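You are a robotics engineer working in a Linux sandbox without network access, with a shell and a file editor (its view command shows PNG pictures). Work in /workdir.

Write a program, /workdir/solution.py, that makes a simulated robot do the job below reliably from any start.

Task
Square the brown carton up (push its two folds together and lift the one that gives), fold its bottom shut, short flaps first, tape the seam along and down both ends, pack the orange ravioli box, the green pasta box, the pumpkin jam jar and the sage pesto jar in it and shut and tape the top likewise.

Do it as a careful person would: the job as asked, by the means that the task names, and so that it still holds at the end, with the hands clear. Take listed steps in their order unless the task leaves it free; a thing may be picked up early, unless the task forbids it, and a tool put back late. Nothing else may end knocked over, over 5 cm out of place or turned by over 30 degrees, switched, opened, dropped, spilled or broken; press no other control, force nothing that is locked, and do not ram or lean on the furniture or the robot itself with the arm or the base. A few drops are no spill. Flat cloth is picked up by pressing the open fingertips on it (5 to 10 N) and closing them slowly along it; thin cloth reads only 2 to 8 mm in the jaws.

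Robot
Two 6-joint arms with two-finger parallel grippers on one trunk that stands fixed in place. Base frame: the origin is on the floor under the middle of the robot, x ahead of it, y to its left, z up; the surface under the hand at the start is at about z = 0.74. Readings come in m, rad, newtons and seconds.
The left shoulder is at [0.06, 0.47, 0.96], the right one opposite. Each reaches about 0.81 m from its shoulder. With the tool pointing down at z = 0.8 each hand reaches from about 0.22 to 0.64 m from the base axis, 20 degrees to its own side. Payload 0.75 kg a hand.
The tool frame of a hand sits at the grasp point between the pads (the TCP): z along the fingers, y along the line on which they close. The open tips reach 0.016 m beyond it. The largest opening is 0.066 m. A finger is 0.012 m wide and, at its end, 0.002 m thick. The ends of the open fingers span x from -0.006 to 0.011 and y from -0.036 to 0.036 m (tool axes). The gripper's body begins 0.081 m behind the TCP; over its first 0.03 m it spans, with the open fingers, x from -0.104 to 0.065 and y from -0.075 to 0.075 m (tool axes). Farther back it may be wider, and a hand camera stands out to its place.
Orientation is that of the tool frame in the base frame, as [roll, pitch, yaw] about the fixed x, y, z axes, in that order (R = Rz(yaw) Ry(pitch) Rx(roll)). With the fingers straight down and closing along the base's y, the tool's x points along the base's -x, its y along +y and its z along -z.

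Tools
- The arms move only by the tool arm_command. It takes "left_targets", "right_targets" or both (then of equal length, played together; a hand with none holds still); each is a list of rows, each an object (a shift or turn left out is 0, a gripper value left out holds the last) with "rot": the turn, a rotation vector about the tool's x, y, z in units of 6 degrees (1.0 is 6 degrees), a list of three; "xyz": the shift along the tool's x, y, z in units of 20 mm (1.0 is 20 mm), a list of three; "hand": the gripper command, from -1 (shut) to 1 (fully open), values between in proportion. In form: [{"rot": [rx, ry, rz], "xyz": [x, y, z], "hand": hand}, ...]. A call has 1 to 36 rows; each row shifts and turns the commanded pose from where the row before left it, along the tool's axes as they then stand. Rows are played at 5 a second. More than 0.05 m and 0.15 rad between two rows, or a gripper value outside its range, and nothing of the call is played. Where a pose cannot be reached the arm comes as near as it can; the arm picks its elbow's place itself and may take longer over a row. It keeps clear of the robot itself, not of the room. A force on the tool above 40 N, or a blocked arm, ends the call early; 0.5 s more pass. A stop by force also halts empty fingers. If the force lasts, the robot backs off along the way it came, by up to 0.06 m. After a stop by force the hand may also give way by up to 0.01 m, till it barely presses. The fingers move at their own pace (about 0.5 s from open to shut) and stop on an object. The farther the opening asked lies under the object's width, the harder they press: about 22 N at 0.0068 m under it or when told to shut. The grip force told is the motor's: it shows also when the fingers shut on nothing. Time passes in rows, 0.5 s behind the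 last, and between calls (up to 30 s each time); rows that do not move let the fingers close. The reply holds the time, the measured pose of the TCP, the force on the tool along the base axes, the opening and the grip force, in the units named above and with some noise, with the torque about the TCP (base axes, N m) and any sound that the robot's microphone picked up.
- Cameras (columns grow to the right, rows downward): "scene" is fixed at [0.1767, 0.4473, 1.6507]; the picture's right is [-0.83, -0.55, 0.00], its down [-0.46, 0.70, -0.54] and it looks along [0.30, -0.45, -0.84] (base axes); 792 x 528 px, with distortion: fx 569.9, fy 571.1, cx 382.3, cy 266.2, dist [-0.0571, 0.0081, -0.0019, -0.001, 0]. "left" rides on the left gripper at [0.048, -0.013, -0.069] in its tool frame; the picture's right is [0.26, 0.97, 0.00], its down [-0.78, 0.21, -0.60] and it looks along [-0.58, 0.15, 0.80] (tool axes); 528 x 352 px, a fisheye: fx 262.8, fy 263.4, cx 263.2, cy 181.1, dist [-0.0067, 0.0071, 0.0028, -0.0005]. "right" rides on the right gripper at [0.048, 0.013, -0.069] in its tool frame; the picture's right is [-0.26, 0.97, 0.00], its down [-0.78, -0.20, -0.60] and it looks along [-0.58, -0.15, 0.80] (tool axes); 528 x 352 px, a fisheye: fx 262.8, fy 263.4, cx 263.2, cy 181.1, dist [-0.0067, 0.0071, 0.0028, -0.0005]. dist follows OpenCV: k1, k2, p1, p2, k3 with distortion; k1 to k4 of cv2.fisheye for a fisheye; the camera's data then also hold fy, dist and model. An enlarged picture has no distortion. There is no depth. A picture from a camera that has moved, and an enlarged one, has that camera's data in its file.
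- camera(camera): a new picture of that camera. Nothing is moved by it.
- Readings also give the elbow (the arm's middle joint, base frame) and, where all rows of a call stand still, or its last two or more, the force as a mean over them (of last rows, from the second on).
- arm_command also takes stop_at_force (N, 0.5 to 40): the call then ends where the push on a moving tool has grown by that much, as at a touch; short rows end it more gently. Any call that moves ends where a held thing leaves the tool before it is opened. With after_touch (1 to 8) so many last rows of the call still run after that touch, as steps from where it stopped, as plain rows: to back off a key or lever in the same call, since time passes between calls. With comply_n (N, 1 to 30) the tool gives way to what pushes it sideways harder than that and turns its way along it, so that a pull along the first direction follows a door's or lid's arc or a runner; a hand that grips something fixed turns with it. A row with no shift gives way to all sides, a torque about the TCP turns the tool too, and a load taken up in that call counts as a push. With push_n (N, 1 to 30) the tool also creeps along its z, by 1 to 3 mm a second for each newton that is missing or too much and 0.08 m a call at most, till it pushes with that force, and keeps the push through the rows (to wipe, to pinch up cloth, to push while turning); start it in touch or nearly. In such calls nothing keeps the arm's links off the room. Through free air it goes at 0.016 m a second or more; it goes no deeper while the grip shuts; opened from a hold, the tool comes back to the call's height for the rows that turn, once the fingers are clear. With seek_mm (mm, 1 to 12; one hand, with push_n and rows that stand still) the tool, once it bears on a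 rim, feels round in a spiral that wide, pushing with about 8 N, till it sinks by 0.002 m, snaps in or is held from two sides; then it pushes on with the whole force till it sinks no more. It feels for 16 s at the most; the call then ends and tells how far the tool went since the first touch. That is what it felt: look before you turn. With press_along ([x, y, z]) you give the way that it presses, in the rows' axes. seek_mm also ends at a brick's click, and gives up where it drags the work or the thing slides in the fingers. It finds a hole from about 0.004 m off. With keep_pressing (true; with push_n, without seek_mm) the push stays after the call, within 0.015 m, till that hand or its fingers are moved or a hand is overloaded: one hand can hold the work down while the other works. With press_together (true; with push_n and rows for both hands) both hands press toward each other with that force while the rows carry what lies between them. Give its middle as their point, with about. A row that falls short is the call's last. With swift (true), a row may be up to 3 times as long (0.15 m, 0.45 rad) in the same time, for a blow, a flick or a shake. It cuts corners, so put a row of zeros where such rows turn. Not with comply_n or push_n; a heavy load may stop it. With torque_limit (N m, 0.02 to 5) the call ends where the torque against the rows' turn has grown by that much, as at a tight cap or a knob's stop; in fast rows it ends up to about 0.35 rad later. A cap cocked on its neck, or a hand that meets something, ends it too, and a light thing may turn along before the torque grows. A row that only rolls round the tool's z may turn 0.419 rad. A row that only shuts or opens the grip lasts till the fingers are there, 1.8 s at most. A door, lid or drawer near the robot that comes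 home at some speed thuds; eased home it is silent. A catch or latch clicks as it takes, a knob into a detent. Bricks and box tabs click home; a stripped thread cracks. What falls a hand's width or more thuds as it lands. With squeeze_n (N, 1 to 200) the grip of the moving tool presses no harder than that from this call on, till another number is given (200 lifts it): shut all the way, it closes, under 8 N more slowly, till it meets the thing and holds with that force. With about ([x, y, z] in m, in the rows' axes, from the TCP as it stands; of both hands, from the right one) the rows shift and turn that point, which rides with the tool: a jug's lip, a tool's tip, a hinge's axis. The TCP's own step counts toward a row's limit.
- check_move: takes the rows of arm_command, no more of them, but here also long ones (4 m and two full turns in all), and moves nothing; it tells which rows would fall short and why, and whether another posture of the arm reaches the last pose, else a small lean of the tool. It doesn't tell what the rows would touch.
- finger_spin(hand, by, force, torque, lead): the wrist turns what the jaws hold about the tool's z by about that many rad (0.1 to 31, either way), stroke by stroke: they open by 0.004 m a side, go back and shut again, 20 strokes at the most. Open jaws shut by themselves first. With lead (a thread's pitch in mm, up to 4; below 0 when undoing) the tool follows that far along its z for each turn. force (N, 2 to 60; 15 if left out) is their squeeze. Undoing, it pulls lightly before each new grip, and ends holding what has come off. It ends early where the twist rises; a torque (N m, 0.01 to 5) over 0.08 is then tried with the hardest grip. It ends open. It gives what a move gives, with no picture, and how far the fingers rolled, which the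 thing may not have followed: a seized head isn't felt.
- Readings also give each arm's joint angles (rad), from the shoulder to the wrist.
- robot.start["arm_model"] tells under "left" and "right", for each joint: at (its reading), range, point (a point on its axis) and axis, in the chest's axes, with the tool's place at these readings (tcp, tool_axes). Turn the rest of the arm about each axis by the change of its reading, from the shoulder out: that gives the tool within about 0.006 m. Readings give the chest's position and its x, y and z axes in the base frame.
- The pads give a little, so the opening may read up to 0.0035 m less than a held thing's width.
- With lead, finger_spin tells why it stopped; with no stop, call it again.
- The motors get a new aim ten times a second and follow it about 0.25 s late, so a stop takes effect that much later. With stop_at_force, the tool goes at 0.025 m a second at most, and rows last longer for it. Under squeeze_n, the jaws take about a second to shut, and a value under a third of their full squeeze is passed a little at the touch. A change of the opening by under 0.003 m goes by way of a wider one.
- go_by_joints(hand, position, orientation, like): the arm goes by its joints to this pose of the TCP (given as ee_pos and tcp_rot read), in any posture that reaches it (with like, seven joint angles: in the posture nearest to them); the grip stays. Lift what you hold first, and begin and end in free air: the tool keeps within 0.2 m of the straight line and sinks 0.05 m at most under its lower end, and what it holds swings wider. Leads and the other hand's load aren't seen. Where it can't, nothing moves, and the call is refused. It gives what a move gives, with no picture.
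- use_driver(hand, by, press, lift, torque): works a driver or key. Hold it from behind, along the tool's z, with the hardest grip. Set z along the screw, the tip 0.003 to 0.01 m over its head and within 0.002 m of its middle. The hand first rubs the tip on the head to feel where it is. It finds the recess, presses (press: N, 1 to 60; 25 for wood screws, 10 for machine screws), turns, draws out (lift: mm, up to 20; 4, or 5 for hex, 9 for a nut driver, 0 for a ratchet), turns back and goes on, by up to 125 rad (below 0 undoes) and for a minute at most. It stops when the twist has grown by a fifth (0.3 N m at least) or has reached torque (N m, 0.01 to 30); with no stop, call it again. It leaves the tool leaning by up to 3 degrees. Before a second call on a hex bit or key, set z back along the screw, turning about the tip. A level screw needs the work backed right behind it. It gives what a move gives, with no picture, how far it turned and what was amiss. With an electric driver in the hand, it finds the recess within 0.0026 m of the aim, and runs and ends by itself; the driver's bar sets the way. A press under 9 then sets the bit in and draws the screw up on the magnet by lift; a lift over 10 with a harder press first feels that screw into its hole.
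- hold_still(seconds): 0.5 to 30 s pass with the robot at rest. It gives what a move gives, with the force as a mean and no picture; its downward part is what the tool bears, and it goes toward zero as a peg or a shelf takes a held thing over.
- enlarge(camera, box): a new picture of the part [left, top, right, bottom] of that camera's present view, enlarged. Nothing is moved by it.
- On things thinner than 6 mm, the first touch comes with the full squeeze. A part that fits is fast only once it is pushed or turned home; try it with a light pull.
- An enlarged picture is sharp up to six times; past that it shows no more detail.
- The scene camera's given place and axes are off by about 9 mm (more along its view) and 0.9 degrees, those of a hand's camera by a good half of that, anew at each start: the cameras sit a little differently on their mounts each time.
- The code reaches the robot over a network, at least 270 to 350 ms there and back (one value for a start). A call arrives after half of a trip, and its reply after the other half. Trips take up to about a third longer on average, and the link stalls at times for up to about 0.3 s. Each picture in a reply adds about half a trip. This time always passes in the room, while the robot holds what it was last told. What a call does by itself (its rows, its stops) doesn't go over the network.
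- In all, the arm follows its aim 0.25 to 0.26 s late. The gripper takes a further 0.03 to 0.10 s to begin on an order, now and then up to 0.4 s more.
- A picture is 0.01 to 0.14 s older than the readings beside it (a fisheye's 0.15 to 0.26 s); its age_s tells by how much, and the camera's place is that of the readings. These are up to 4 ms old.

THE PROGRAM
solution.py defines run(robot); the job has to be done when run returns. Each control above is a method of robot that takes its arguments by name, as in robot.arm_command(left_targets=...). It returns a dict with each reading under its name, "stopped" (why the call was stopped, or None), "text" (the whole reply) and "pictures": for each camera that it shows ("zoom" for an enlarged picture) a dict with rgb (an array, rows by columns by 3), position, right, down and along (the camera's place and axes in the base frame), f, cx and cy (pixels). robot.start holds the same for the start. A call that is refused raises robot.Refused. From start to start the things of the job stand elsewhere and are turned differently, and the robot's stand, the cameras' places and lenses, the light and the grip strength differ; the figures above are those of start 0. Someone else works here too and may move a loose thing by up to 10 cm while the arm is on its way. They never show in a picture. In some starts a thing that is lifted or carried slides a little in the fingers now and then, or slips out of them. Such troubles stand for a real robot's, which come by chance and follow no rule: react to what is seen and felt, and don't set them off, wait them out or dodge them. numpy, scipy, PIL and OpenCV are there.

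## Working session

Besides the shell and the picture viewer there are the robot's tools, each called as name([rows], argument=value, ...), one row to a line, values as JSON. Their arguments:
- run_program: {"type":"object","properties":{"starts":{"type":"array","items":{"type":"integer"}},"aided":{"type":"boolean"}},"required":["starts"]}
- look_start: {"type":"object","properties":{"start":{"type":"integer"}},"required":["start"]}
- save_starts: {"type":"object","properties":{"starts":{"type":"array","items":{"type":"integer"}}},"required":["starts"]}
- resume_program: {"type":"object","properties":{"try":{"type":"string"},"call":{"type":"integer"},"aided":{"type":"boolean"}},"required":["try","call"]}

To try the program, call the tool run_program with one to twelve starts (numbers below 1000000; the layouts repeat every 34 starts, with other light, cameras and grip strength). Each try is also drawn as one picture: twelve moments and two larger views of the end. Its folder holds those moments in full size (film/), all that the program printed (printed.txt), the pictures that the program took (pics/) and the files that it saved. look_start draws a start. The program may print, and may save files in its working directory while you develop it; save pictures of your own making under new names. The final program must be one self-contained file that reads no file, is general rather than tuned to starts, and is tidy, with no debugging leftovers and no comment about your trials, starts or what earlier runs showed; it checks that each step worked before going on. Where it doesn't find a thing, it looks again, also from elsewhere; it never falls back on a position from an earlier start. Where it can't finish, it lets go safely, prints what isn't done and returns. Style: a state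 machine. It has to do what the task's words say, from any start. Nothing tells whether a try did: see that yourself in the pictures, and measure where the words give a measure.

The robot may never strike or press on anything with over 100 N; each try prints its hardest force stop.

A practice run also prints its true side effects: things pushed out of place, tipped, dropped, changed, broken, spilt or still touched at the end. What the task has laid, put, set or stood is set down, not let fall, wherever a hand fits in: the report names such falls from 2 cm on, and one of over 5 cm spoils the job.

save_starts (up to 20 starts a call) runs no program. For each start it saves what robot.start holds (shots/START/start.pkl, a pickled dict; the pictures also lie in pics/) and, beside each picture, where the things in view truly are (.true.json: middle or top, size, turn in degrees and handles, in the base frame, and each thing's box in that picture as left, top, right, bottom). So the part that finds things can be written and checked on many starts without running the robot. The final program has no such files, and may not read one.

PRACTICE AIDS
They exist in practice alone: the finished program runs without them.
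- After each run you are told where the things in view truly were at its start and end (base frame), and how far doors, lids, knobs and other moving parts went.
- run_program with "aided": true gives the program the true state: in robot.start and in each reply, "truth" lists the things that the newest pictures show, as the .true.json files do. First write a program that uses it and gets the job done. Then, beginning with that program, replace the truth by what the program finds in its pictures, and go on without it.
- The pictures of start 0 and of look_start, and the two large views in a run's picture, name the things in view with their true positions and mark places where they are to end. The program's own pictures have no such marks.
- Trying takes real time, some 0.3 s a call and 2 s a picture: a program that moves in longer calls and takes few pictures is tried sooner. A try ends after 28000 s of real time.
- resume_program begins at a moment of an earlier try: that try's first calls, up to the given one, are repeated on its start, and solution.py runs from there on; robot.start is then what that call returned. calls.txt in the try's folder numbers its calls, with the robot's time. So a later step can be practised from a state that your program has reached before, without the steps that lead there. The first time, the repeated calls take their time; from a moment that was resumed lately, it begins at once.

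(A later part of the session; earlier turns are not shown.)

View /workdir/tmp/mont0.png

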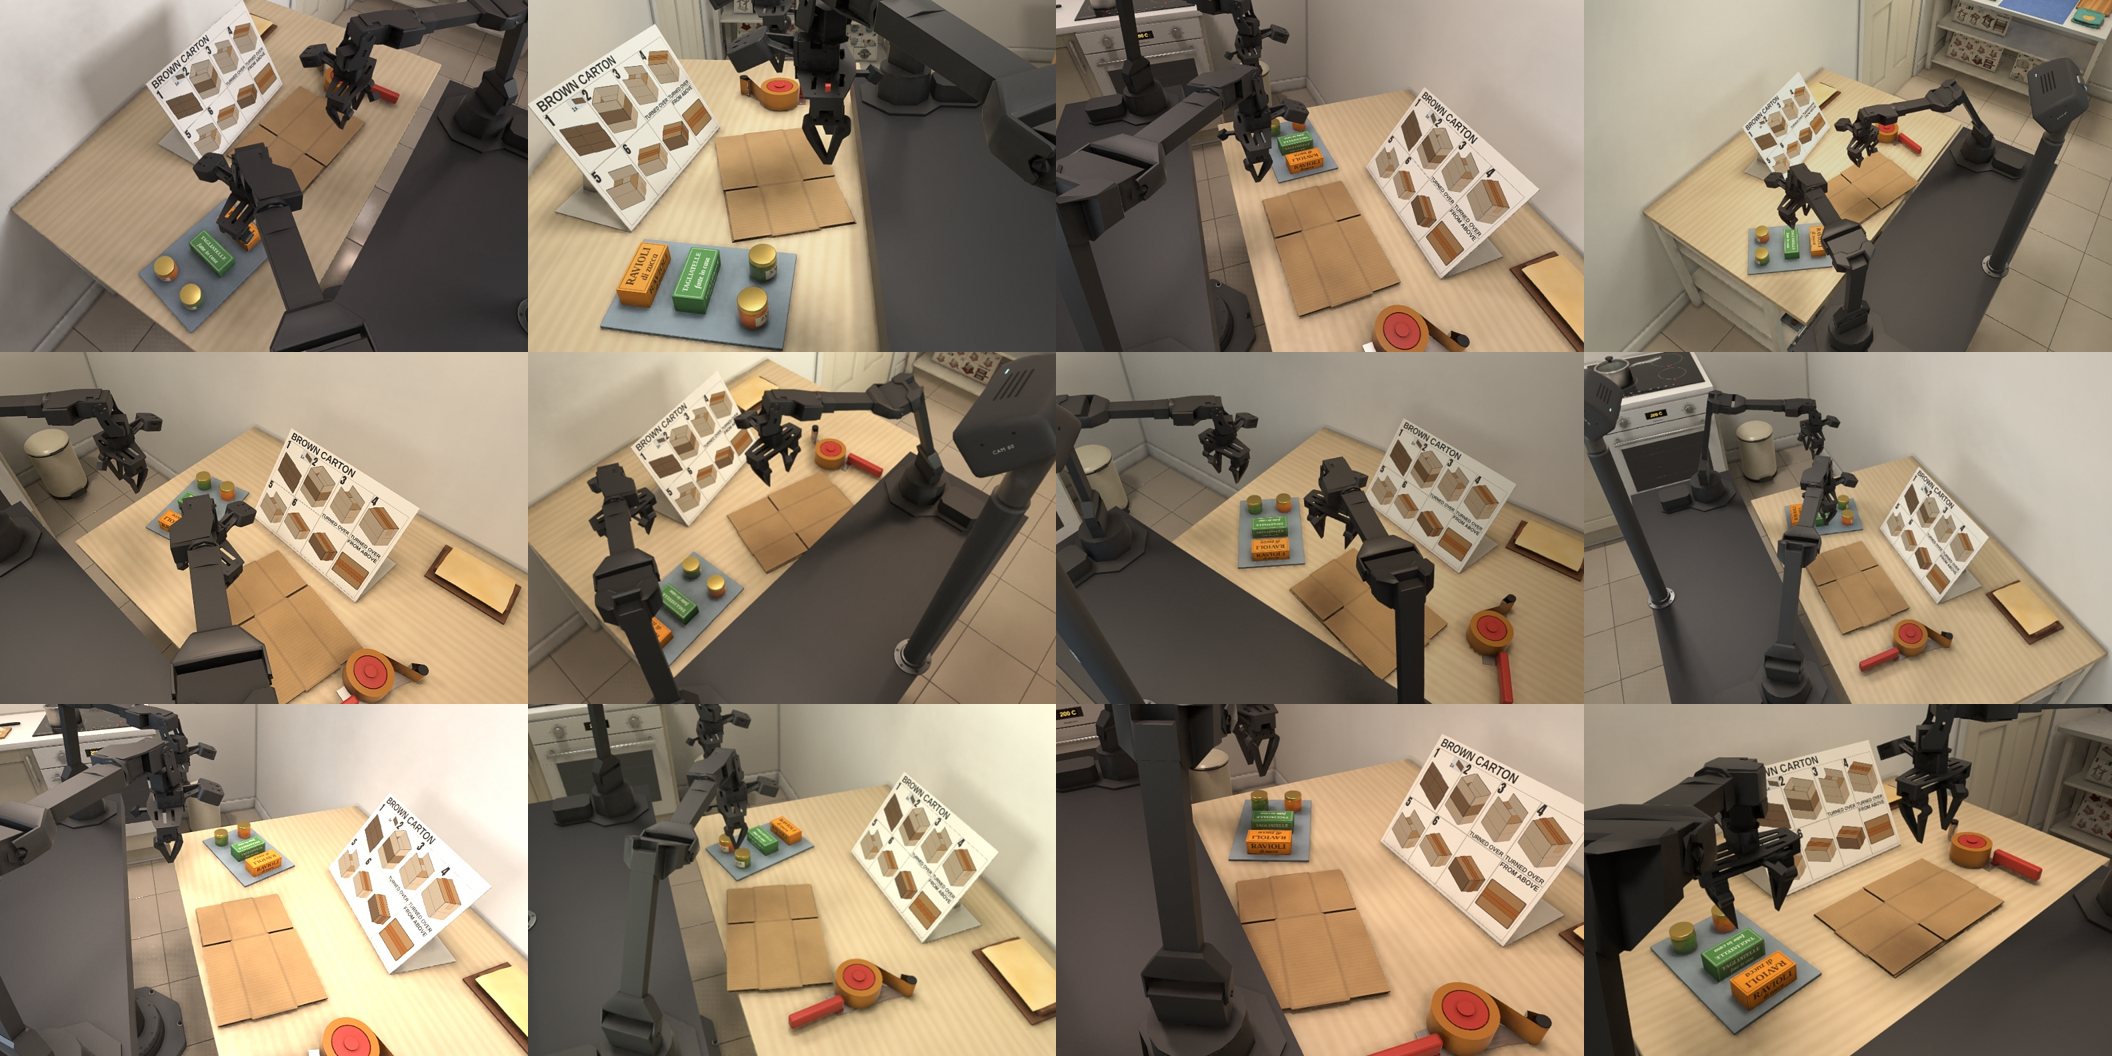

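View /workdir/tmp/mont1.png

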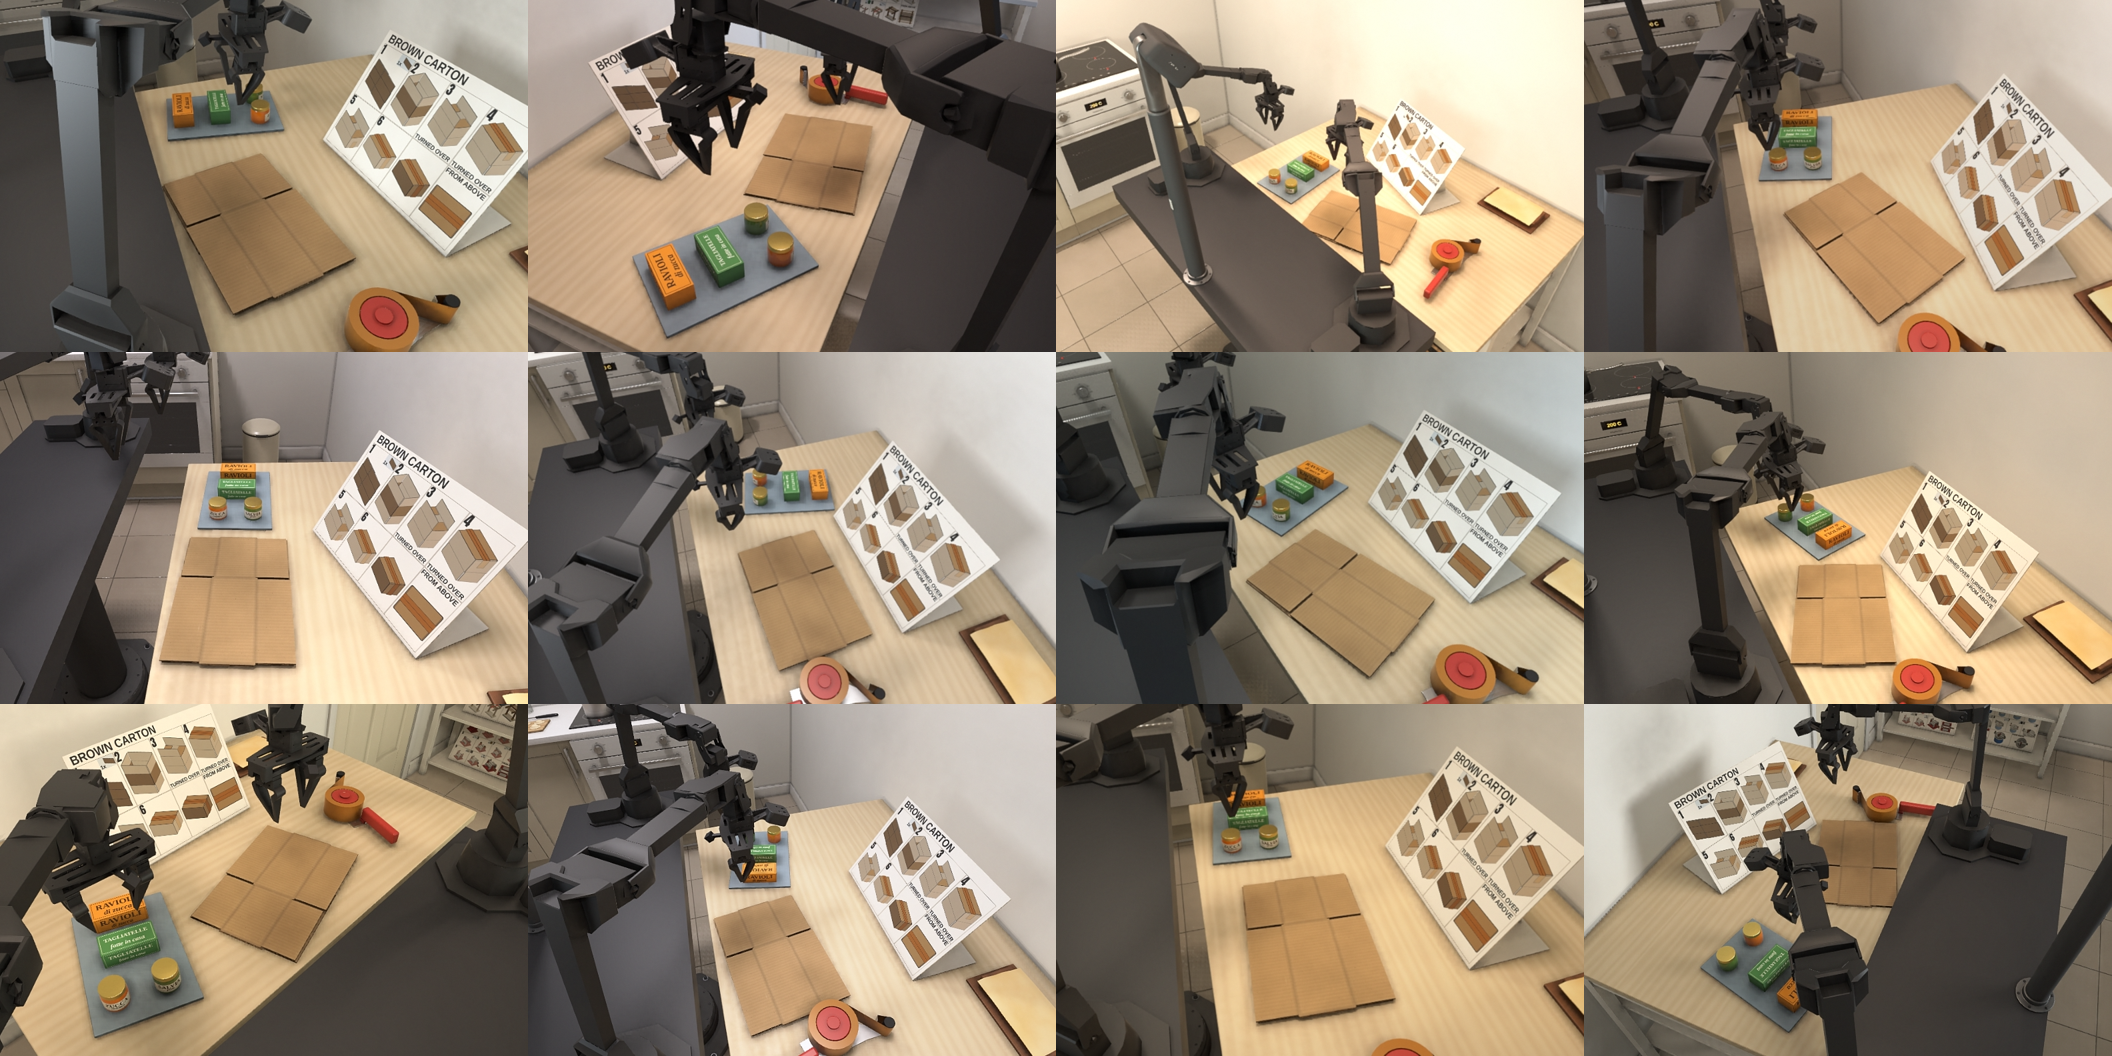

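```bash
cd /workdir; python3 -c "
import json
for i in (33,1,23):
    d={}
    for c in ('scene','left','right'):
        for t in json.load(open(f'shots/{i}/pics/000_{c}.true.json'))['things']: d[t['name']]=t
    for t in d.values(): print(t)
    print()
"
cat > solution.py <<'E'
from PIL import Image
def run(robot):
    s=robot.start
    print(s.keys())
    for t in s.get('truth',[]): print(t)
    r=robot.enlarge(camera='scene',box=[0,30,300,360]); Image.fromarray(r['pictures']['zoom']['rgb']).save('z0.png'); print(r['text'])
    r=robot.enlarge(camera='scene',box=[0,100,200,233])
    r=robot.enlarge(camera='scene',box=[100,40,300,173])
    r=robot.enlarge(camera='scene',box=[60,200,260,333])
    r=robot.enlarge(camera='scene',box=[140,130,340,263])
    r=robot.enlarge(camera='scene',box=[300,90,450,190])
    print({k:(v if k!='rgb' else v.shape) for k,v in r['pictures']['zoom'].items()})
    r=robot.arm_command(left_targets=[{'hand':1}])
    print(r['text']); print(r.keys(), r['pictures'].keys())
    r=robot.check_move(left_targets=[{'xyz':[0,0,5]},{'xyz':[50,0,0]}])
    print(r)
    print([a for a in dir(robot) if not a.startswith('_')])
E
```

```text
{'name': 'brown carton', 'centre': [0.421, -0.151, 0.742], 'size': [0.22, 0.101, 0.004], 'yaw': -102.0, 'tilt': 0, 'foot_top_z': [0.74, 0.743]}
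{'name': 'orange ravioli box', 'centre': [0.557, 0.245, 0.768], 'size': [0.11, 0.052, 0.04], 'yaw': -48.0, 'tilt': 0, 'foot_top_z': [0.748, 0.788], 'box': [515, 111, 563, 169]}
{'name': 'brown carton inside', 'top': [0.377, -0.142, 0.818], 'size': [0.208, 0.138], 'yaw': -102.0}
{'name': 'green pasta box', 'centre': [0.487, 0.182, 0.768], 'size': [0.11, 0.052, 0.04], 'yaw': -48.0, 'tilt': 0, 'foot_top_z': [0.748, 0.788], 'box': [490, 58, 563, 164]}
{'name': 'pumpkin jam jar', 'centre': [0.377, 0.147, 0.772], 'size': [0.05, 0.05, 0.048], 'yaw': -48.0, 'tilt': 0, 'foot_top_z': [0.748, 0.796], 'box': [500, 5, 551, 74]}
{'name': 'sage pesto jar', 'centre': [0.441, 0.076, 0.772], 'size': [0.05, 0.05, 0.048], 'yaw': -48.0, 'tilt': 0, 'foot_top_z': [0.748, 0.796], 'box': [466, 62, 524, 123]}
{'name': 'brown carton left wall', 'centre': [0.428, -0.117, 0.748], 'moves': 'turns', 'axis': [-0.98, 0.2, 0.0], 'pivot': [0.413, -0.19, 0.749], 'now': 2.0, 'shut_open': [90.0, 0.0], 'box': [284, 38, 426, 130]}
{'name': 'brown carton front bottom flap', 'centre': [0.334, -0.133, 0.742], 'handles': [[0.312, -0.092, 0.742]], 'moves': 'turns', 'axis': [0.2, 0.98, 0.0], 'pivot': [0.371, -0.141, 0.742], 'now': 0.0, 'shut_open': [90.0, 0.0], 'box': [280, -35, 437, 58]}
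{'name': 'brown carton left bottom flap', 'centre': [0.345, -0.1, 0.748], 'handles': [[0.311, -0.117, 0.749]], 'moves': 'turns', 'axis': [-0.2, -0.98, 0.03], 'pivot': [0.382, -0.107, 0.748], 'now': 0.0, 'shut_open': [90.0, 0.0], 'box': [285, -31, 438, 63]}
{'name': 'brown carton back wall', 'centre': [0.391, -0.298, 0.751], 'moves': 'turns', 'axis': [-0.98, 0.2, 0.0], 'pivot': [0.369, -0.406, 0.749], 'now': 178.0, 'shut_open': [90.0, 0.0], 'box': [99, 38, 290, 132]}
{'name': 'brown carton back bottom flap', 'centre': [0.304, -0.28, 0.751], 'handles': [[0.267, -0.309, 0.751]], 'moves': 'turns', 'axis': [-0.2, -0.98, 0.0], 'pivot': [0.341, -0.288, 0.751], 'now': 0.0, 'shut_open': [90.0, 0.0], 'box': [86, -30, 285, 64]}
{'name': 'brown carton front top flap', 'centre': [0.508, -0.169, 0.742], 'handles': [[0.537, -0.175, 0.742]], 'moves': 'turns', 'axis': [-0.2, -0.98, 0.0], 'pivot': [0.47, -0.161, 0.742], 'now': 0.0, 'shut_open': [90.0, 0.0], 'box': [283, 123, 289, 172]}
{'name': 'brown carton left top flap', 'centre': [0.511, -0.134, 0.748], 'handles': [[0.54, -0.14, 0.748]], 'moves': 'turns', 'axis': [0.2, 0.98, -0.03], 'pivot': [0.474, -0.126, 0.748], 'now': 0.0, 'shut_open': [90.0, 0.0], 'box': [287, 121, 383, 175]}
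{'name': 'brown carton back top flap', 'centre': [0.478, -0.316, 0.751], 'handles': [[0.507, -0.322, 0.751]], 'moves': 'turns', 'axis': [0.2, 0.98, 0.0], 'pivot': [0.44, -0.308, 0.751], 'now': 0.0, 'shut_open': [90.0, 0.0], 'box': [126, 124, 284, 176]}
{'name': 'gift board', 'centre': [0.479, 0.175, 0.744], 'size': [0.2, 0.3, 0.008], 'yaw': -48.0, 'tilt': 0, 'foot_top_z': [0.74, 0.748], 'box': [393, -69, 563, 164]}
{'name': 'red tape gun', 'centre': [0.424, -0.495, 0.769], 'size': [0.307, 0.125, 0.058], 'yaw': 12.0, 'tilt': 0, 'foot_top_z': [0.74, 0.798], 'handles': [[0.335, -0.531, 0.769]], 'box': [12, 44, 150, 211]}

{'name': 'brown carton', 'centre': [0.34, -0.163, 0.742], 'size': [0.22, 0.101, 0.004], 'yaw': -75.0, 'tilt': 0, 'foot_top_z': [0.74, 0.743]}
{'name': 'orange ravioli box', 'centre': [0.569, 0.083, 0.768], 'size': [0.11, 0.052, 0.04], 'yaw': -94.0, 'tilt': 0, 'foot_top_z': [0.748, 0.788], 'box': [449, 143, 464, 149]}
{'name': 'brown carton inside', 'top': [0.297, -0.175, 0.818], 'size': [0.208, 0.138], 'yaw': -75.0}
{'name': 'green pasta box', 'centre': [0.474, 0.089, 0.768], 'size': [0.11, 0.052, 0.04], 'yaw': -94.0, 'tilt': 0, 'foot_top_z': [0.748, 0.788], 'box': [412, 86, 483, 141]}
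{'name': 'pumpkin jam jar', 'centre': [0.373, 0.145, 0.772], 'size': [0.05, 0.05, 0.048], 'yaw': -94.0, 'tilt': 0, 'foot_top_z': [0.748, 0.796], 'box': [451, 30, 500, 78]}
{'name': 'sage pesto jar', 'centre': [0.366, 0.049, 0.772], 'size': [0.05, 0.05, 0.048], 'yaw': -94.0, 'tilt': 0, 'foot_top_z': [0.748, 0.796], 'box': [407, 28, 459, 74]}
{'name': 'brown carton back wall', 'centre': [0.38, -0.307, 0.751], 'moves': 'turns', 'axis': [-0.96, -0.26, 0.0], 'pivot': [0.409, -0.413, 0.749], 'now': 178.0, 'shut_open': [90.0, 0.0], 'box': [117, 25, 281, 159]}
{'name': 'brown carton left wall', 'centre': [0.331, -0.129, 0.748], 'moves': 'turns', 'axis': [-0.96, -0.26, 0.0], 'pivot': [0.351, -0.201, 0.749], 'now': 2.0, 'shut_open': [90.0, 0.0], 'box': [246, -20, 377, 94]}
{'name': 'brown carton front bottom flap', 'centre': [0.255, -0.186, 0.742], 'handles': [[0.217, -0.16, 0.742]], 'moves': 'turns', 'axis': [-0.26, 0.96, 0.0], 'pivot': [0.292, -0.176, 0.742], 'now': 0.0, 'shut_open': [90.0, 0.0], 'box': [211, -63, 332, 29]}
{'name': 'brown carton front top flap', 'centre': [0.426, -0.139, 0.742], 'handles': [[0.455, -0.131, 0.742]], 'moves': 'turns', 'axis': [0.26, -0.96, 0.0], 'pivot': [0.389, -0.149, 0.742], 'now': 0.0, 'shut_open': [90.0, 0.0], 'box': [278, 86, 387, 136]}
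{'name': 'brown carton back bottom flap', 'centre': [0.294, -0.331, 0.751], 'handles': [[0.275, -0.373, 0.751]], 'moves': 'turns', 'axis': [0.26, -0.96, 0.0], 'pivot': [0.331, -0.321, 0.751], 'now': 0.0, 'shut_open': [90.0, 0.0], 'box': [90, -21, 245, 111]}
{'name': 'brown carton back top flap', 'centre': [0.466, -0.284, 0.751], 'handles': [[0.494, -0.276, 0.751]], 'moves': 'turns', 'axis': [-0.26, 0.96, 0.0], 'pivot': [0.429, -0.294, 0.751], 'now': 0.0, 'shut_open': [90.0, 0.0], 'box': [159, 92, 300, 190]}
{'name': 'brown carton left bottom flap', 'centre': [0.249, -0.151, 0.748], 'handles': [[0.227, -0.182, 0.749]], 'moves': 'turns', 'axis': [0.26, -0.96, 0.03], 'pivot': [0.286, -0.141, 0.748], 'now': 0.0, 'shut_open': [90.0, 0.0], 'box': [217, -63, 351, 33]}
{'name': 'brown carton left top flap', 'centre': [0.413, -0.106, 0.748], 'handles': [[0.442, -0.099, 0.748]], 'moves': 'turns', 'axis': [-0.26, 0.96, -0.03], 'pivot': [0.376, -0.117, 0.748], 'now': 0.0, 'shut_open': [90.0, 0.0], 'box': [279, 40, 388, 134]}
{'name': 'gift board', 'centre': [0.464, 0.09, 0.744], 'size': [0.2, 0.3, 0.008], 'yaw': -94.0, 'tilt': 0, 'foot_top_z': [0.74, 0.748], 'box': [370, -10, 510, 154]}
{'name': 'carton leaflet', 'centre': [0.676, -0.268, 0.873], 'size': [0.42, 0.193, 0.265], 'yaw': -105.0, 'tilt': 0, 'foot_top_z': [0.74, 1.005], 'box': [132, 194, 413, 367]}

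{'name': 'brown carton', 'centre': [0.331, -0.264, 0.742], 'size': [0.22, 0.101, 0.004], 'yaw': -72.0, 'tilt': 0, 'foot_top_z': [0.74, 0.743]}
{'name': 'orange ravioli box', 'centre': [0.318, 0.152, 0.768], 'size': [0.11, 0.052, 0.04], 'yaw': 77.0, 'tilt': 0, 'foot_top_z': [0.748, 0.788], 'box': [473, -70, 521, -13]}
{'name': 'brown carton inside', 'top': [0.289, -0.278, 0.818], 'size': [0.208, 0.138], 'yaw': -72.0}
{'name': 'green pasta box', 'centre': [0.411, 0.131, 0.768], 'size': [0.11, 0.052, 0.04], 'yaw': 77.0, 'tilt': 0, 'foot_top_z': [0.748, 0.788], 'box': [475, -25, 545, 50]}
{'name': 'pumpkin jam jar', 'centre': [0.502, 0.06, 0.772], 'size': [0.05, 0.05, 0.048], 'yaw': 77.0, 'tilt': 0, 'foot_top_z': [0.748, 0.796], 'box': [477, 47, 522, 93]}
{'name': 'sage pesto jar', 'centre': [0.524, 0.154, 0.772], 'size': [0.05, 0.05, 0.048], 'yaw': 77.0, 'tilt': 0, 'foot_top_z': [0.748, 0.796], 'box': [509, 54, 549, 100]}
{'name': 'gift board', 'centre': [0.42, 0.129, 0.744], 'size': [0.2, 0.3, 0.008], 'yaw': 77.0, 'tilt': 0, 'foot_top_z': [0.74, 0.748], 'box': [397, -101, 560, 119]}
{'name': 'brown carton back top flap', 'centre': [0.463, -0.378, 0.751], 'handles': [[0.491, -0.368, 0.751]], 'moves': 'turns', 'axis': [-0.32, 0.95, 0.0], 'pivot': [0.427, -0.39, 0.751], 'now': 0.0, 'shut_open': [90.0, 0.0], 'box': [178, 33, 324, 150]}
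{'name': 'brown carton back wall', 'centre': [0.379, -0.406, 0.751], 'moves': 'turns', 'axis': [-0.95, -0.32, 0.0], 'pivot': [0.414, -0.51, 0.749], 'now': 178.0, 'shut_open': [90.0, 0.0], 'box': [131, -27, 298, 120]}
{'name': 'brown carton front top flap', 'centre': [0.415, -0.235, 0.742], 'handles': [[0.444, -0.226, 0.742]], 'moves': 'turns', 'axis': [0.32, -0.95, 0.0], 'pivot': [0.379, -0.247, 0.742], 'now': 0.0, 'shut_open': [90.0, 0.0], 'box': [292, 11, 412, 83]}
{'name': 'brown carton left top flap', 'centre': [0.401, -0.203, 0.748], 'handles': [[0.429, -0.194, 0.748]], 'moves': 'turns', 'axis': [-0.32, 0.95, -0.03], 'pivot': [0.364, -0.215, 0.748], 'now': 0.0, 'shut_open': [90.0, 0.0], 'box': [290, -31, 412, 80]}
{'name': 'brown carton left wall', 'centre': [0.32, -0.23, 0.748], 'moves': 'turns', 'axis': [-0.95, -0.32, 0.0], 'pivot': [0.344, -0.301, 0.749], 'now': 2.0, 'shut_open': [90.0, 0.0], 'box': [251, -81, 393, 39]}
{'name': 'brown carton back bottom flap', 'centre': [0.295, -0.434, 0.751], 'handles': [[0.278, -0.477, 0.751]], 'moves': 'turns', 'axis': [0.32, -0.95, 0.0], 'pivot': [0.331, -0.422, 0.751], 'now': 0.0, 'shut_open': [90.0, 0.0], 'box': [103, -66, 250, 74]}
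{'name': 'brown carton front bottom flap', 'centre': [0.247, -0.292, 0.742], 'handles': [[0.207, -0.267, 0.742]], 'moves': 'turns', 'axis': [-0.32, 0.95, 0.0], 'pivot': [0.283, -0.28, 0.742], 'now': 0.0, 'shut_open': [90.0, 0.0], 'box': [211, -114, 323, -24]}
{'name': 'brown carton left bottom flap', 'centre': [0.24, -0.257, 0.748], 'handles': [[0.219, -0.289, 0.749]], 'moves': 'turns', 'axis': [0.32, -0.95, 0.03], 'pivot': [0.276, -0.245, 0.748], 'now': 0.0, 'shut_open': [90.0, 0.0], 'box': [214, -114, 354, -19]}
{'name': 'carton leaflet', 'centre': [0.701, -0.276, 0.873], 'size': [0.42, 0.193, 0.265], 'yaw': -108.0, 'tilt': 0, 'foot_top_z': [0.74, 1.005], 'box': [201, 151, 449, 350]}
```

run_program(starts=[1], aided=true)

```text
start 1: the program ran to its end; ended at 5 s after 8 calls; force stops 0; side effects: none; picture: runs/003_start1/film.png
truly, at the start (base frame, m): brown carton middle [0.34, -0.163, 0.742], turned -75.0 degrees; orange ravioli box middle [0.569, 0.083, 0.768], turned -94.0 degrees; brown carton inside top [0.297, -0.175, 0.818], turned -75.0 degrees; green pasta box middle [0.474, 0.089, 0.768], turned -94.0 degrees; pumpkin jam jar middle [0.373, 0.145, 0.772], turned -94.0 degrees; sage pesto jar middle [0.366, 0.049, 0.772], turned -94.0 degrees; brown carton back wall middle [0.38, -0.307, 0.751], turned to 178.0 degrees (shut 90.0, open 0.0); brown carton left wall middle [0.331, -0.129, 0.748], turned to 2.0 degrees (shut 90.0, open 0.0); brown carton front bottom flap middle [0.255, -0.186, 0.742], turned to 0.0 degrees (shut 90.0, open 0.0); brown carton front top flap middle [0.426, -0.139, 0.742], turned to 0.0 degrees (shut 90.0, open 0.0); brown carton back bottom flap middle [0.294, -0.331, 0.751], turned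 to 0.0 degrees (shut 90.0, open 0.0); brown carton back top flap middle [0.466, -0.284, 0.751], turned to 0.0 degrees (shut 90.0, open 0.0); brown carton left bottom flap middle [0.249, -0.151, 0.748], turned to 0.0 degrees (shut 90.0, open 0.0); brown carton left top flap middle [0.413, -0.106, 0.748], turned to 0.0 degrees (shut 90.0, open 0.0); gift board middle [0.464, 0.09, 0.744], turned -94.0 degrees; carton leaflet middle [0.676, -0.268, 0.873], turned -105.0 degrees
truly, at the end (base frame, m): brown carton middle [0.34, -0.163, 0.742], turned -75.0 degrees; orange ravioli box middle [0.569, 0.083, 0.768], turned -94.0 degrees; brown carton inside top [0.297, -0.175, 0.818], turned -75.0 degrees; green pasta box middle [0.474, 0.089, 0.768], turned -94.0 degrees; pumpkin jam jar middle [0.373, 0.145, 0.772], turned -94.0 degrees; sage pesto jar middle [0.366, 0.049, 0.772], turned -94.0 degrees; brown carton back wall middle [0.38, -0.307, 0.751], turned to 178.0 degrees (shut 90.0, open 0.0); brown carton left wall middle [0.331, -0.129, 0.748], turned to 2.0 degrees (shut 90.0, open 0.0); brown carton front bottom flap middle [0.255, -0.186, 0.742], turned to 0.0 degrees (shut 90.0, open 0.0); brown carton front top flap middle [0.426, -0.139, 0.742], turned to 0.0 degrees (shut 90.0, open 0.0); brown carton back bottom flap middle [0.294, -0.331, 0.751], turned to 0.0 degrees (shut 90.0, open 0.0); brown carton back top flap middle [0.466, -0.284, 0.751], turned to 0.0 degrees (shut 90.0, open 0.0); brown carton left bottom flap middle [0.249, -0.151, 0.748], turned to 0.0 degrees (shut 90.0, open 0.0); brown carton left top flap middle [0.413, -0.106, 0.748], turned to 0.0 degrees (shut 90.0, open 0.0); gift board middle [0.464, 0.09, 0.744], turned -94.0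 degrees; carton leaflet middle [0.676, -0.268, 0.873], turned -105.0 degrees
truly, parts that move: brown carton back wall turns from 90 (shut) to 0 (open) degrees: 178 at the start, 178 to 178 on the way, 178 at the end; brown carton left wall turns from 90 (shut) to 0 (open) degrees: 2 at the start, 2 to 2 on the way, 2 at the end; brown carton front bottom flap turns from 90 (shut) to 0 (open) degrees: 0 at the start, 0 to 0 on the way, 0 at the end; brown carton front top flap turns from 90 (shut) to 0 (open) degrees: 0 at the start, 0 to 0 on the way, 0 at the end; brown carton back bottom flap turns from 90 (shut) to 0 (open) degrees: 0 at the start, 0 to 0 on the way, 0 at the end; brown carton back top flap turns from 90 (shut) to 0 (open) degrees: 0 at the start, 0 to 0 on the way, 0 at the end; brown carton left bottom flap turns from 90 (shut) to 0 (open) degrees: 0 at the start, 0 to 0 on the way, 0 at the end; brown carton left top flap turns from 90 (shut) to 0 (open) degrees: 0 at the start, 0 to 0 on the way, 0 at the end
asta box', 'centre': [0.474, 0.089, 0.768], 'size': [0.11, 0.052, 0.04], 'yaw': -94.0, 'tilt': 0, 'foot_top_z': [0.748, 0.788]}, {'name': 'pumpkin jam jar', 'centre': [0.373, 0.145, 0.772], 'size': [0.05, 0.05, 0.048], 'yaw': -94.0, 'tilt': 0, 'foot_top_z': [0.748, 0.796]}, {'name': 'sage pesto jar', 'centre': [0.366, 0.049, 0.772], 'size': [0.05, 0.05, 0.048], 'yaw': -94.0, 'tilt': 0, 'foot_top_z': [0.748, 0.796]}, {'name': 'brown carton back wall', 'centre': [0.38, -0.307, 0.751], 'moves': 'turns', 'axis': [-0.96, -0.26, 0.0], 'pivot': [0.409, -0.413, 0.749], 'now': 178.0, 'shut_open': [90.0, 0.0]}, {'name': 'brown carton left wall', 'centre': [0.331, -0.129, 0.748], 'moves': 'turns', 'axis': [-0.96, -0.26, 0.0], 'pivot': [0.351, -0.201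, 0.749], 'now': 2.0, 'shut_open': [90.0, 0.0]}, {'name': 'brown carton front bottom flap', 'centre': [0.255, -0.186, 0.742], 'handles': [[0.217, -0.16, 0.742]], 'moves': 'turns', 'axis': [-0.26, 0.96, 0.0], 'pivot': [0.292, -0.176, 0.742], 'now': 0.0, 'shut_open': [90.0, 0.0]}, {'name': 'brown carton front top flap', 'centre': [0.426, -0.139, 0.742], 'handles': [[0.455, -0.131, 0.742]], 'moves': 'turns', 'axis': [0.26, -0.96, 0.0], 'pivot': [0.389, -0.149, 0.742], 'now': 0.0, 'shut_open': [90.0, 0.0]}, {'name': 'brown carton back bottom flap', 'centre': [0.294, -0.331, 0.751], 'handles': [[0.275, -0.373, 0.751]], 'moves': 'turns', 'axis': [0.26, -0.96, 0.0], 'pivot': [0.331, -0.321, 0.751], 'now': 0.0, 'shut_open': [90.0, 0.0]}, {'name': 'brown carton back top flap', 'centre': [0.466, -0.284, 0.751], 'handles': [[0.494, -0.276, 0.751]], 'moves': 'turns', 'axis': [-0.26, 0.96, 0.0], 'pivot': [0.429, -0.294, 0.751], 'now': 0.0, 'shut_open': [90.0, 0.0]}, {'name': 'brown carton left bottom flap', 'centre': [0.249, -0.151, 0.748], 'handles': [[0.227, -0.182, 0.749]], 'moves': 'turns', 'axis': [0.26, -0.96, 0.03], 'pivot': [0.286, -0.141, 0.748], 'now': 0.0, 'shut_open': [90.0, 0.0]}, {'name': 'brown carton left top flap', 'centre': [0.413, -0.106, 0.748], 'handles': [[0.442, -0.099, 0.748]], 'moves': 'turns', 'axis': [-0.26, 0.96, -0.03], 'pivot': [0.376, -0.117, 0.748], 'now': 0.0, 'shut_open': [90.0, 0.0]}, {'name': 'gift board', 'centre': [0.464, 0.09, 0.744], 'size': [0.2, 0.3, 0.008], 'yaw': -94.0, 'tilt': 0, 'foot_top_z': [0.74, 0.748]}, {'name': 'carton leaflet', 'centre': [0.676, -0.268, 0.873], 'size': [0.42, 0.193, 0.265], 'yaw': -105.0, 'tilt': 0, 'foot_top_z': [0.74, 1.005]}], 'pictures': {}}
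['Refused', 'start']
```

```bash
cd /workdir; ls -R runs/003_start1 | head -60; cat runs/003_start1/calls.txt | cut -c1-300; grep -v "^{'name" runs/003_start1/printed.txt | cut -c1-700 | head -60; python3 -c "
from PIL import Image
import glob
fs=sorted(glob.glob('runs/003_start1/pics/*zoom*.png'));print(fs,[Image.open(f).size for f in fs])
W=Image.new('RGB',(1600,1070))
for j,f in enumerate(fs[1:5]):
    im=Image.open(f); im.thumbnail((800,535)); W.paste(im,((j%2)*800,(j//2)*535))
W.save('tmp/a.png')"
```

```text
runs/003_start1:
calls.txt
film
film.png
pics
printed.txt
solution.py
z0.png

runs/003_start1/film:
00_0s.png
01_0s.png
02_0s.png
03_0s.png
04_0s.png
05_0s.png
06_5s.png
07_5s.png
08_5s.png
09_5s.png
10_5s.png
11_5s.png

runs/003_start1/pics:
000_left.json
000_left.png
000_right.json
000_right.png
000_scene.json
000_scene.png
001_zoom.json
001_zoom.png
002_zoom.json
002_zoom.png
003_zoom.json
003_zoom.png
004_zoom.json
004_zoom.png
005_zoom.json
005_zoom.png
006_zoom.json
006_zoom.png
1 0.2 s enlarge
2 0.9 s enlarge
3 1.4 s enlarge
4 1.9 s enlarge
5 2.4 s enlarge
6 3.0 s enlarge
7 4.2 s arm_command
8 4.5 s check_move
dict_keys(['stopped', 'text', 'clock', 'left_ee_pos', 'left_tcp_rot', 'left_force', 'left_ft_torque', 'left_grip_width', 'left_grasp_force', 'left_joint angles', 'left_elbow', 'right_ee_pos', 'right_tcp_rot', 'right_force', 'right_ft_torque', 'right_grip_width', 'right_grasp_force', 'right_joint angles', 'right_elbow', 'chest position', 'chest axes', 'truth', 'pictures', 'arm_model'])
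1.56 times; it has an f, cx and cy of its own
{'position': array([0.2975, 0.5898, 1.3776]), 'right': array([-0.9991, -0.0419,  0.    ]), 'down': array([-0.0261,  0.6213, -0.7831]), 'along': array([ 0.0328, -0.7824, -0.6219]), 'f': 3569.9, 'cx': 434.0, 'cy': 920.7, 'age_s': 0.113, 'rgb': (524, 792, 3)}
clock: 4.2
left_ee_pos: [0.2727, 0.0986, 1.0649]
left_tcp_rot: [3.131, -0.005, 3.14]
left_force: [-1.9, 2.3, -0.9]
left_mean force: [-1.42, 2.33, -1.52]
left_ft_torque: [-0.08, -0.05, -0.01]
left_grip_width: 0.0659
left_grasp_force: 0.1
left_joint angles: [1.051, 0.25, 0.0, 1.225, 0.0, 1.679, 1.047]
left_elbow: [0.1248, 0.3579, 1.2347]
right_ee_pos: [0.3581, -0.2179, 1.0377]
right_tcp_rot: [-3.131, -0.002, 3.141]
right_force: [0.0, 0.9, 0.7]
right_mean force: [0.76, 0.27, 0.36]
right_ft_torque: [0.06, 0.06, 0.02]
right_grip_width: 0.066
right_grasp_force: 0.1
right_joint angles: [0.705, 0.112, 0.0, 1.506, -0.005, 1.532, 0.703]
right_elbow: [0.1294, -0.4089, 1.2512]
left joints allow a turn about the tool's z of: [4.014, -1.92]
chest position: [-0.0, 0.0, 0.9601]
chest axes: [[1.0, 0.0, 0.0], [0.0, 1.0, 0.0], [0.0, 0.0, 1.0]]
dict_keys(['stopped', 'text', 'clock', 'left_ee_pos', 'left_tcp_rot', 'left_force', 'left_mean force', 'left_ft_torque', 'left_grip_width', 'left_grasp_force', 'left_joint angles', 'left_elbow', 'right_ee_pos', 'right_tcp_rot', 'right_force', 'right_mean force', 'right_ft_torque', 'right_grip_width', 'right_grasp_force', 'right_joint angles', 'right_elbow', "left joints allow a turn about the tool's z of", 'chest position', 'chest axes', 'truth', 'pictures']) dict_keys([])
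{'stopped': None, 'text': "left hand would fall short: row 2 (row 2: the arm would meet the robot's body; short by 0.554 m and 0.0 rad; no clear posture reaches the last pose from here)", 'left hand would fall short': "row 2 (row 2: the arm would meet the robot's body; short by 0.554 m and 0.0 rad; no clear posture reaches the last pose from here)", 'truth': [{'name': 'brown carton', 'centre': [0.34, -0.163, 0.742], 'size': [0.22, 0.101, 0.004], 'yaw': -75.0, 'tilt': 0, 'foot_top_z': [0.74, 0.743]}, {'name': 'orange ravioli box', 'centre': [0.569, 0.083, 0.768], 'size': [0.11, 0.052, 0.04], 'yaw': -94.0, 'tilt': 0, 'foot_top_z': [0.748, 0.788]}, {'name': 'brown carton inside', 'top': [0.297,
['Refused', 'start']
['runs/003_start1/pics/001_zoom.png', 'runs/003_start1/pics/002_zoom.png', 'runs/003_start1/pics/003_zoom.png', 'runs/003_start1/pics/004_zoom.png', 'runs/003_start1/pics/005_zoom.png', 'runs/003_start1/pics/006_zoom.png'] [(792, 524), (792, 524), (792, 524), (792, 524), (792, 524), (792, 524)]
```

View /workdir/tmp/a.png

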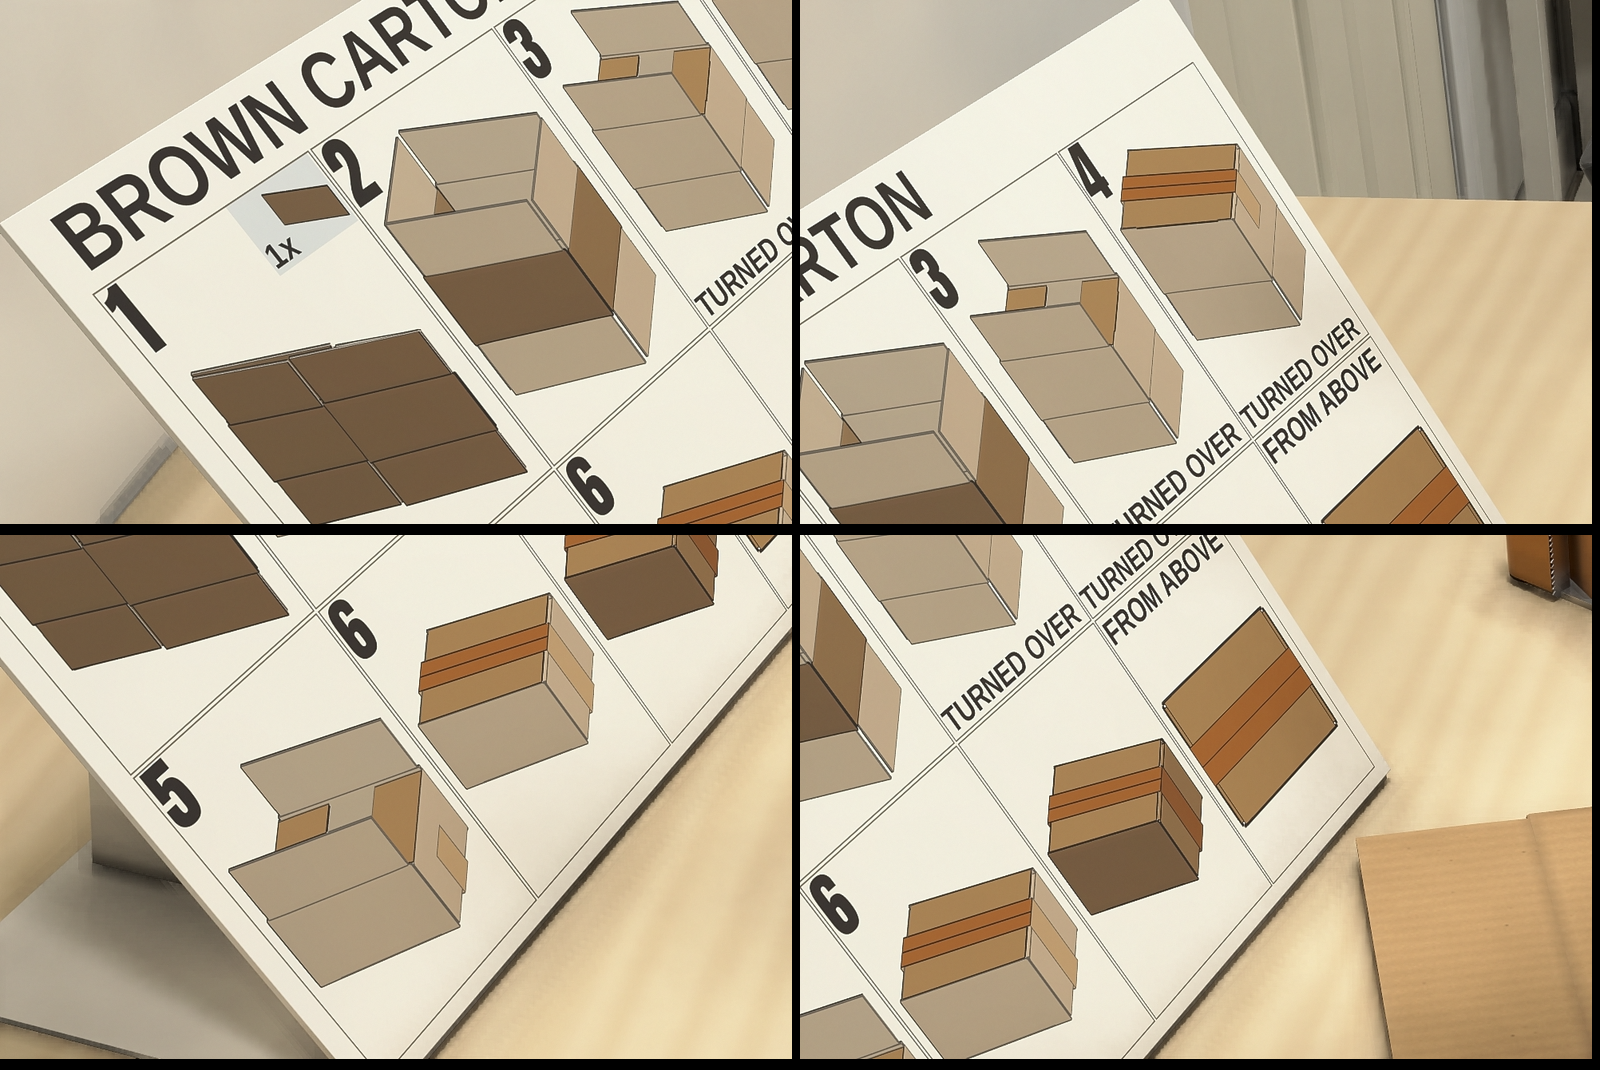

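View /workdir/runs/003_start1/pics/006_zoom.png

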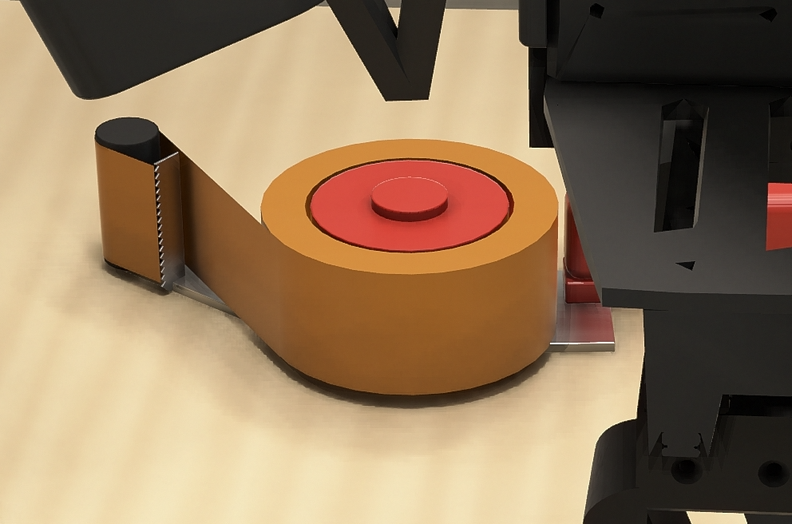

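```bash
cd /workdir; python3 -c "
from PIL import Image
im=Image.open('runs/003_start1/film.png'); print(im.size, Image.open('runs/003_start1/film/11_5s.png').size)
im.thumbnail((1400,1400)); im.save('tmp/a.png')"
```

```text
(1280, 1000) (640, 400)
```

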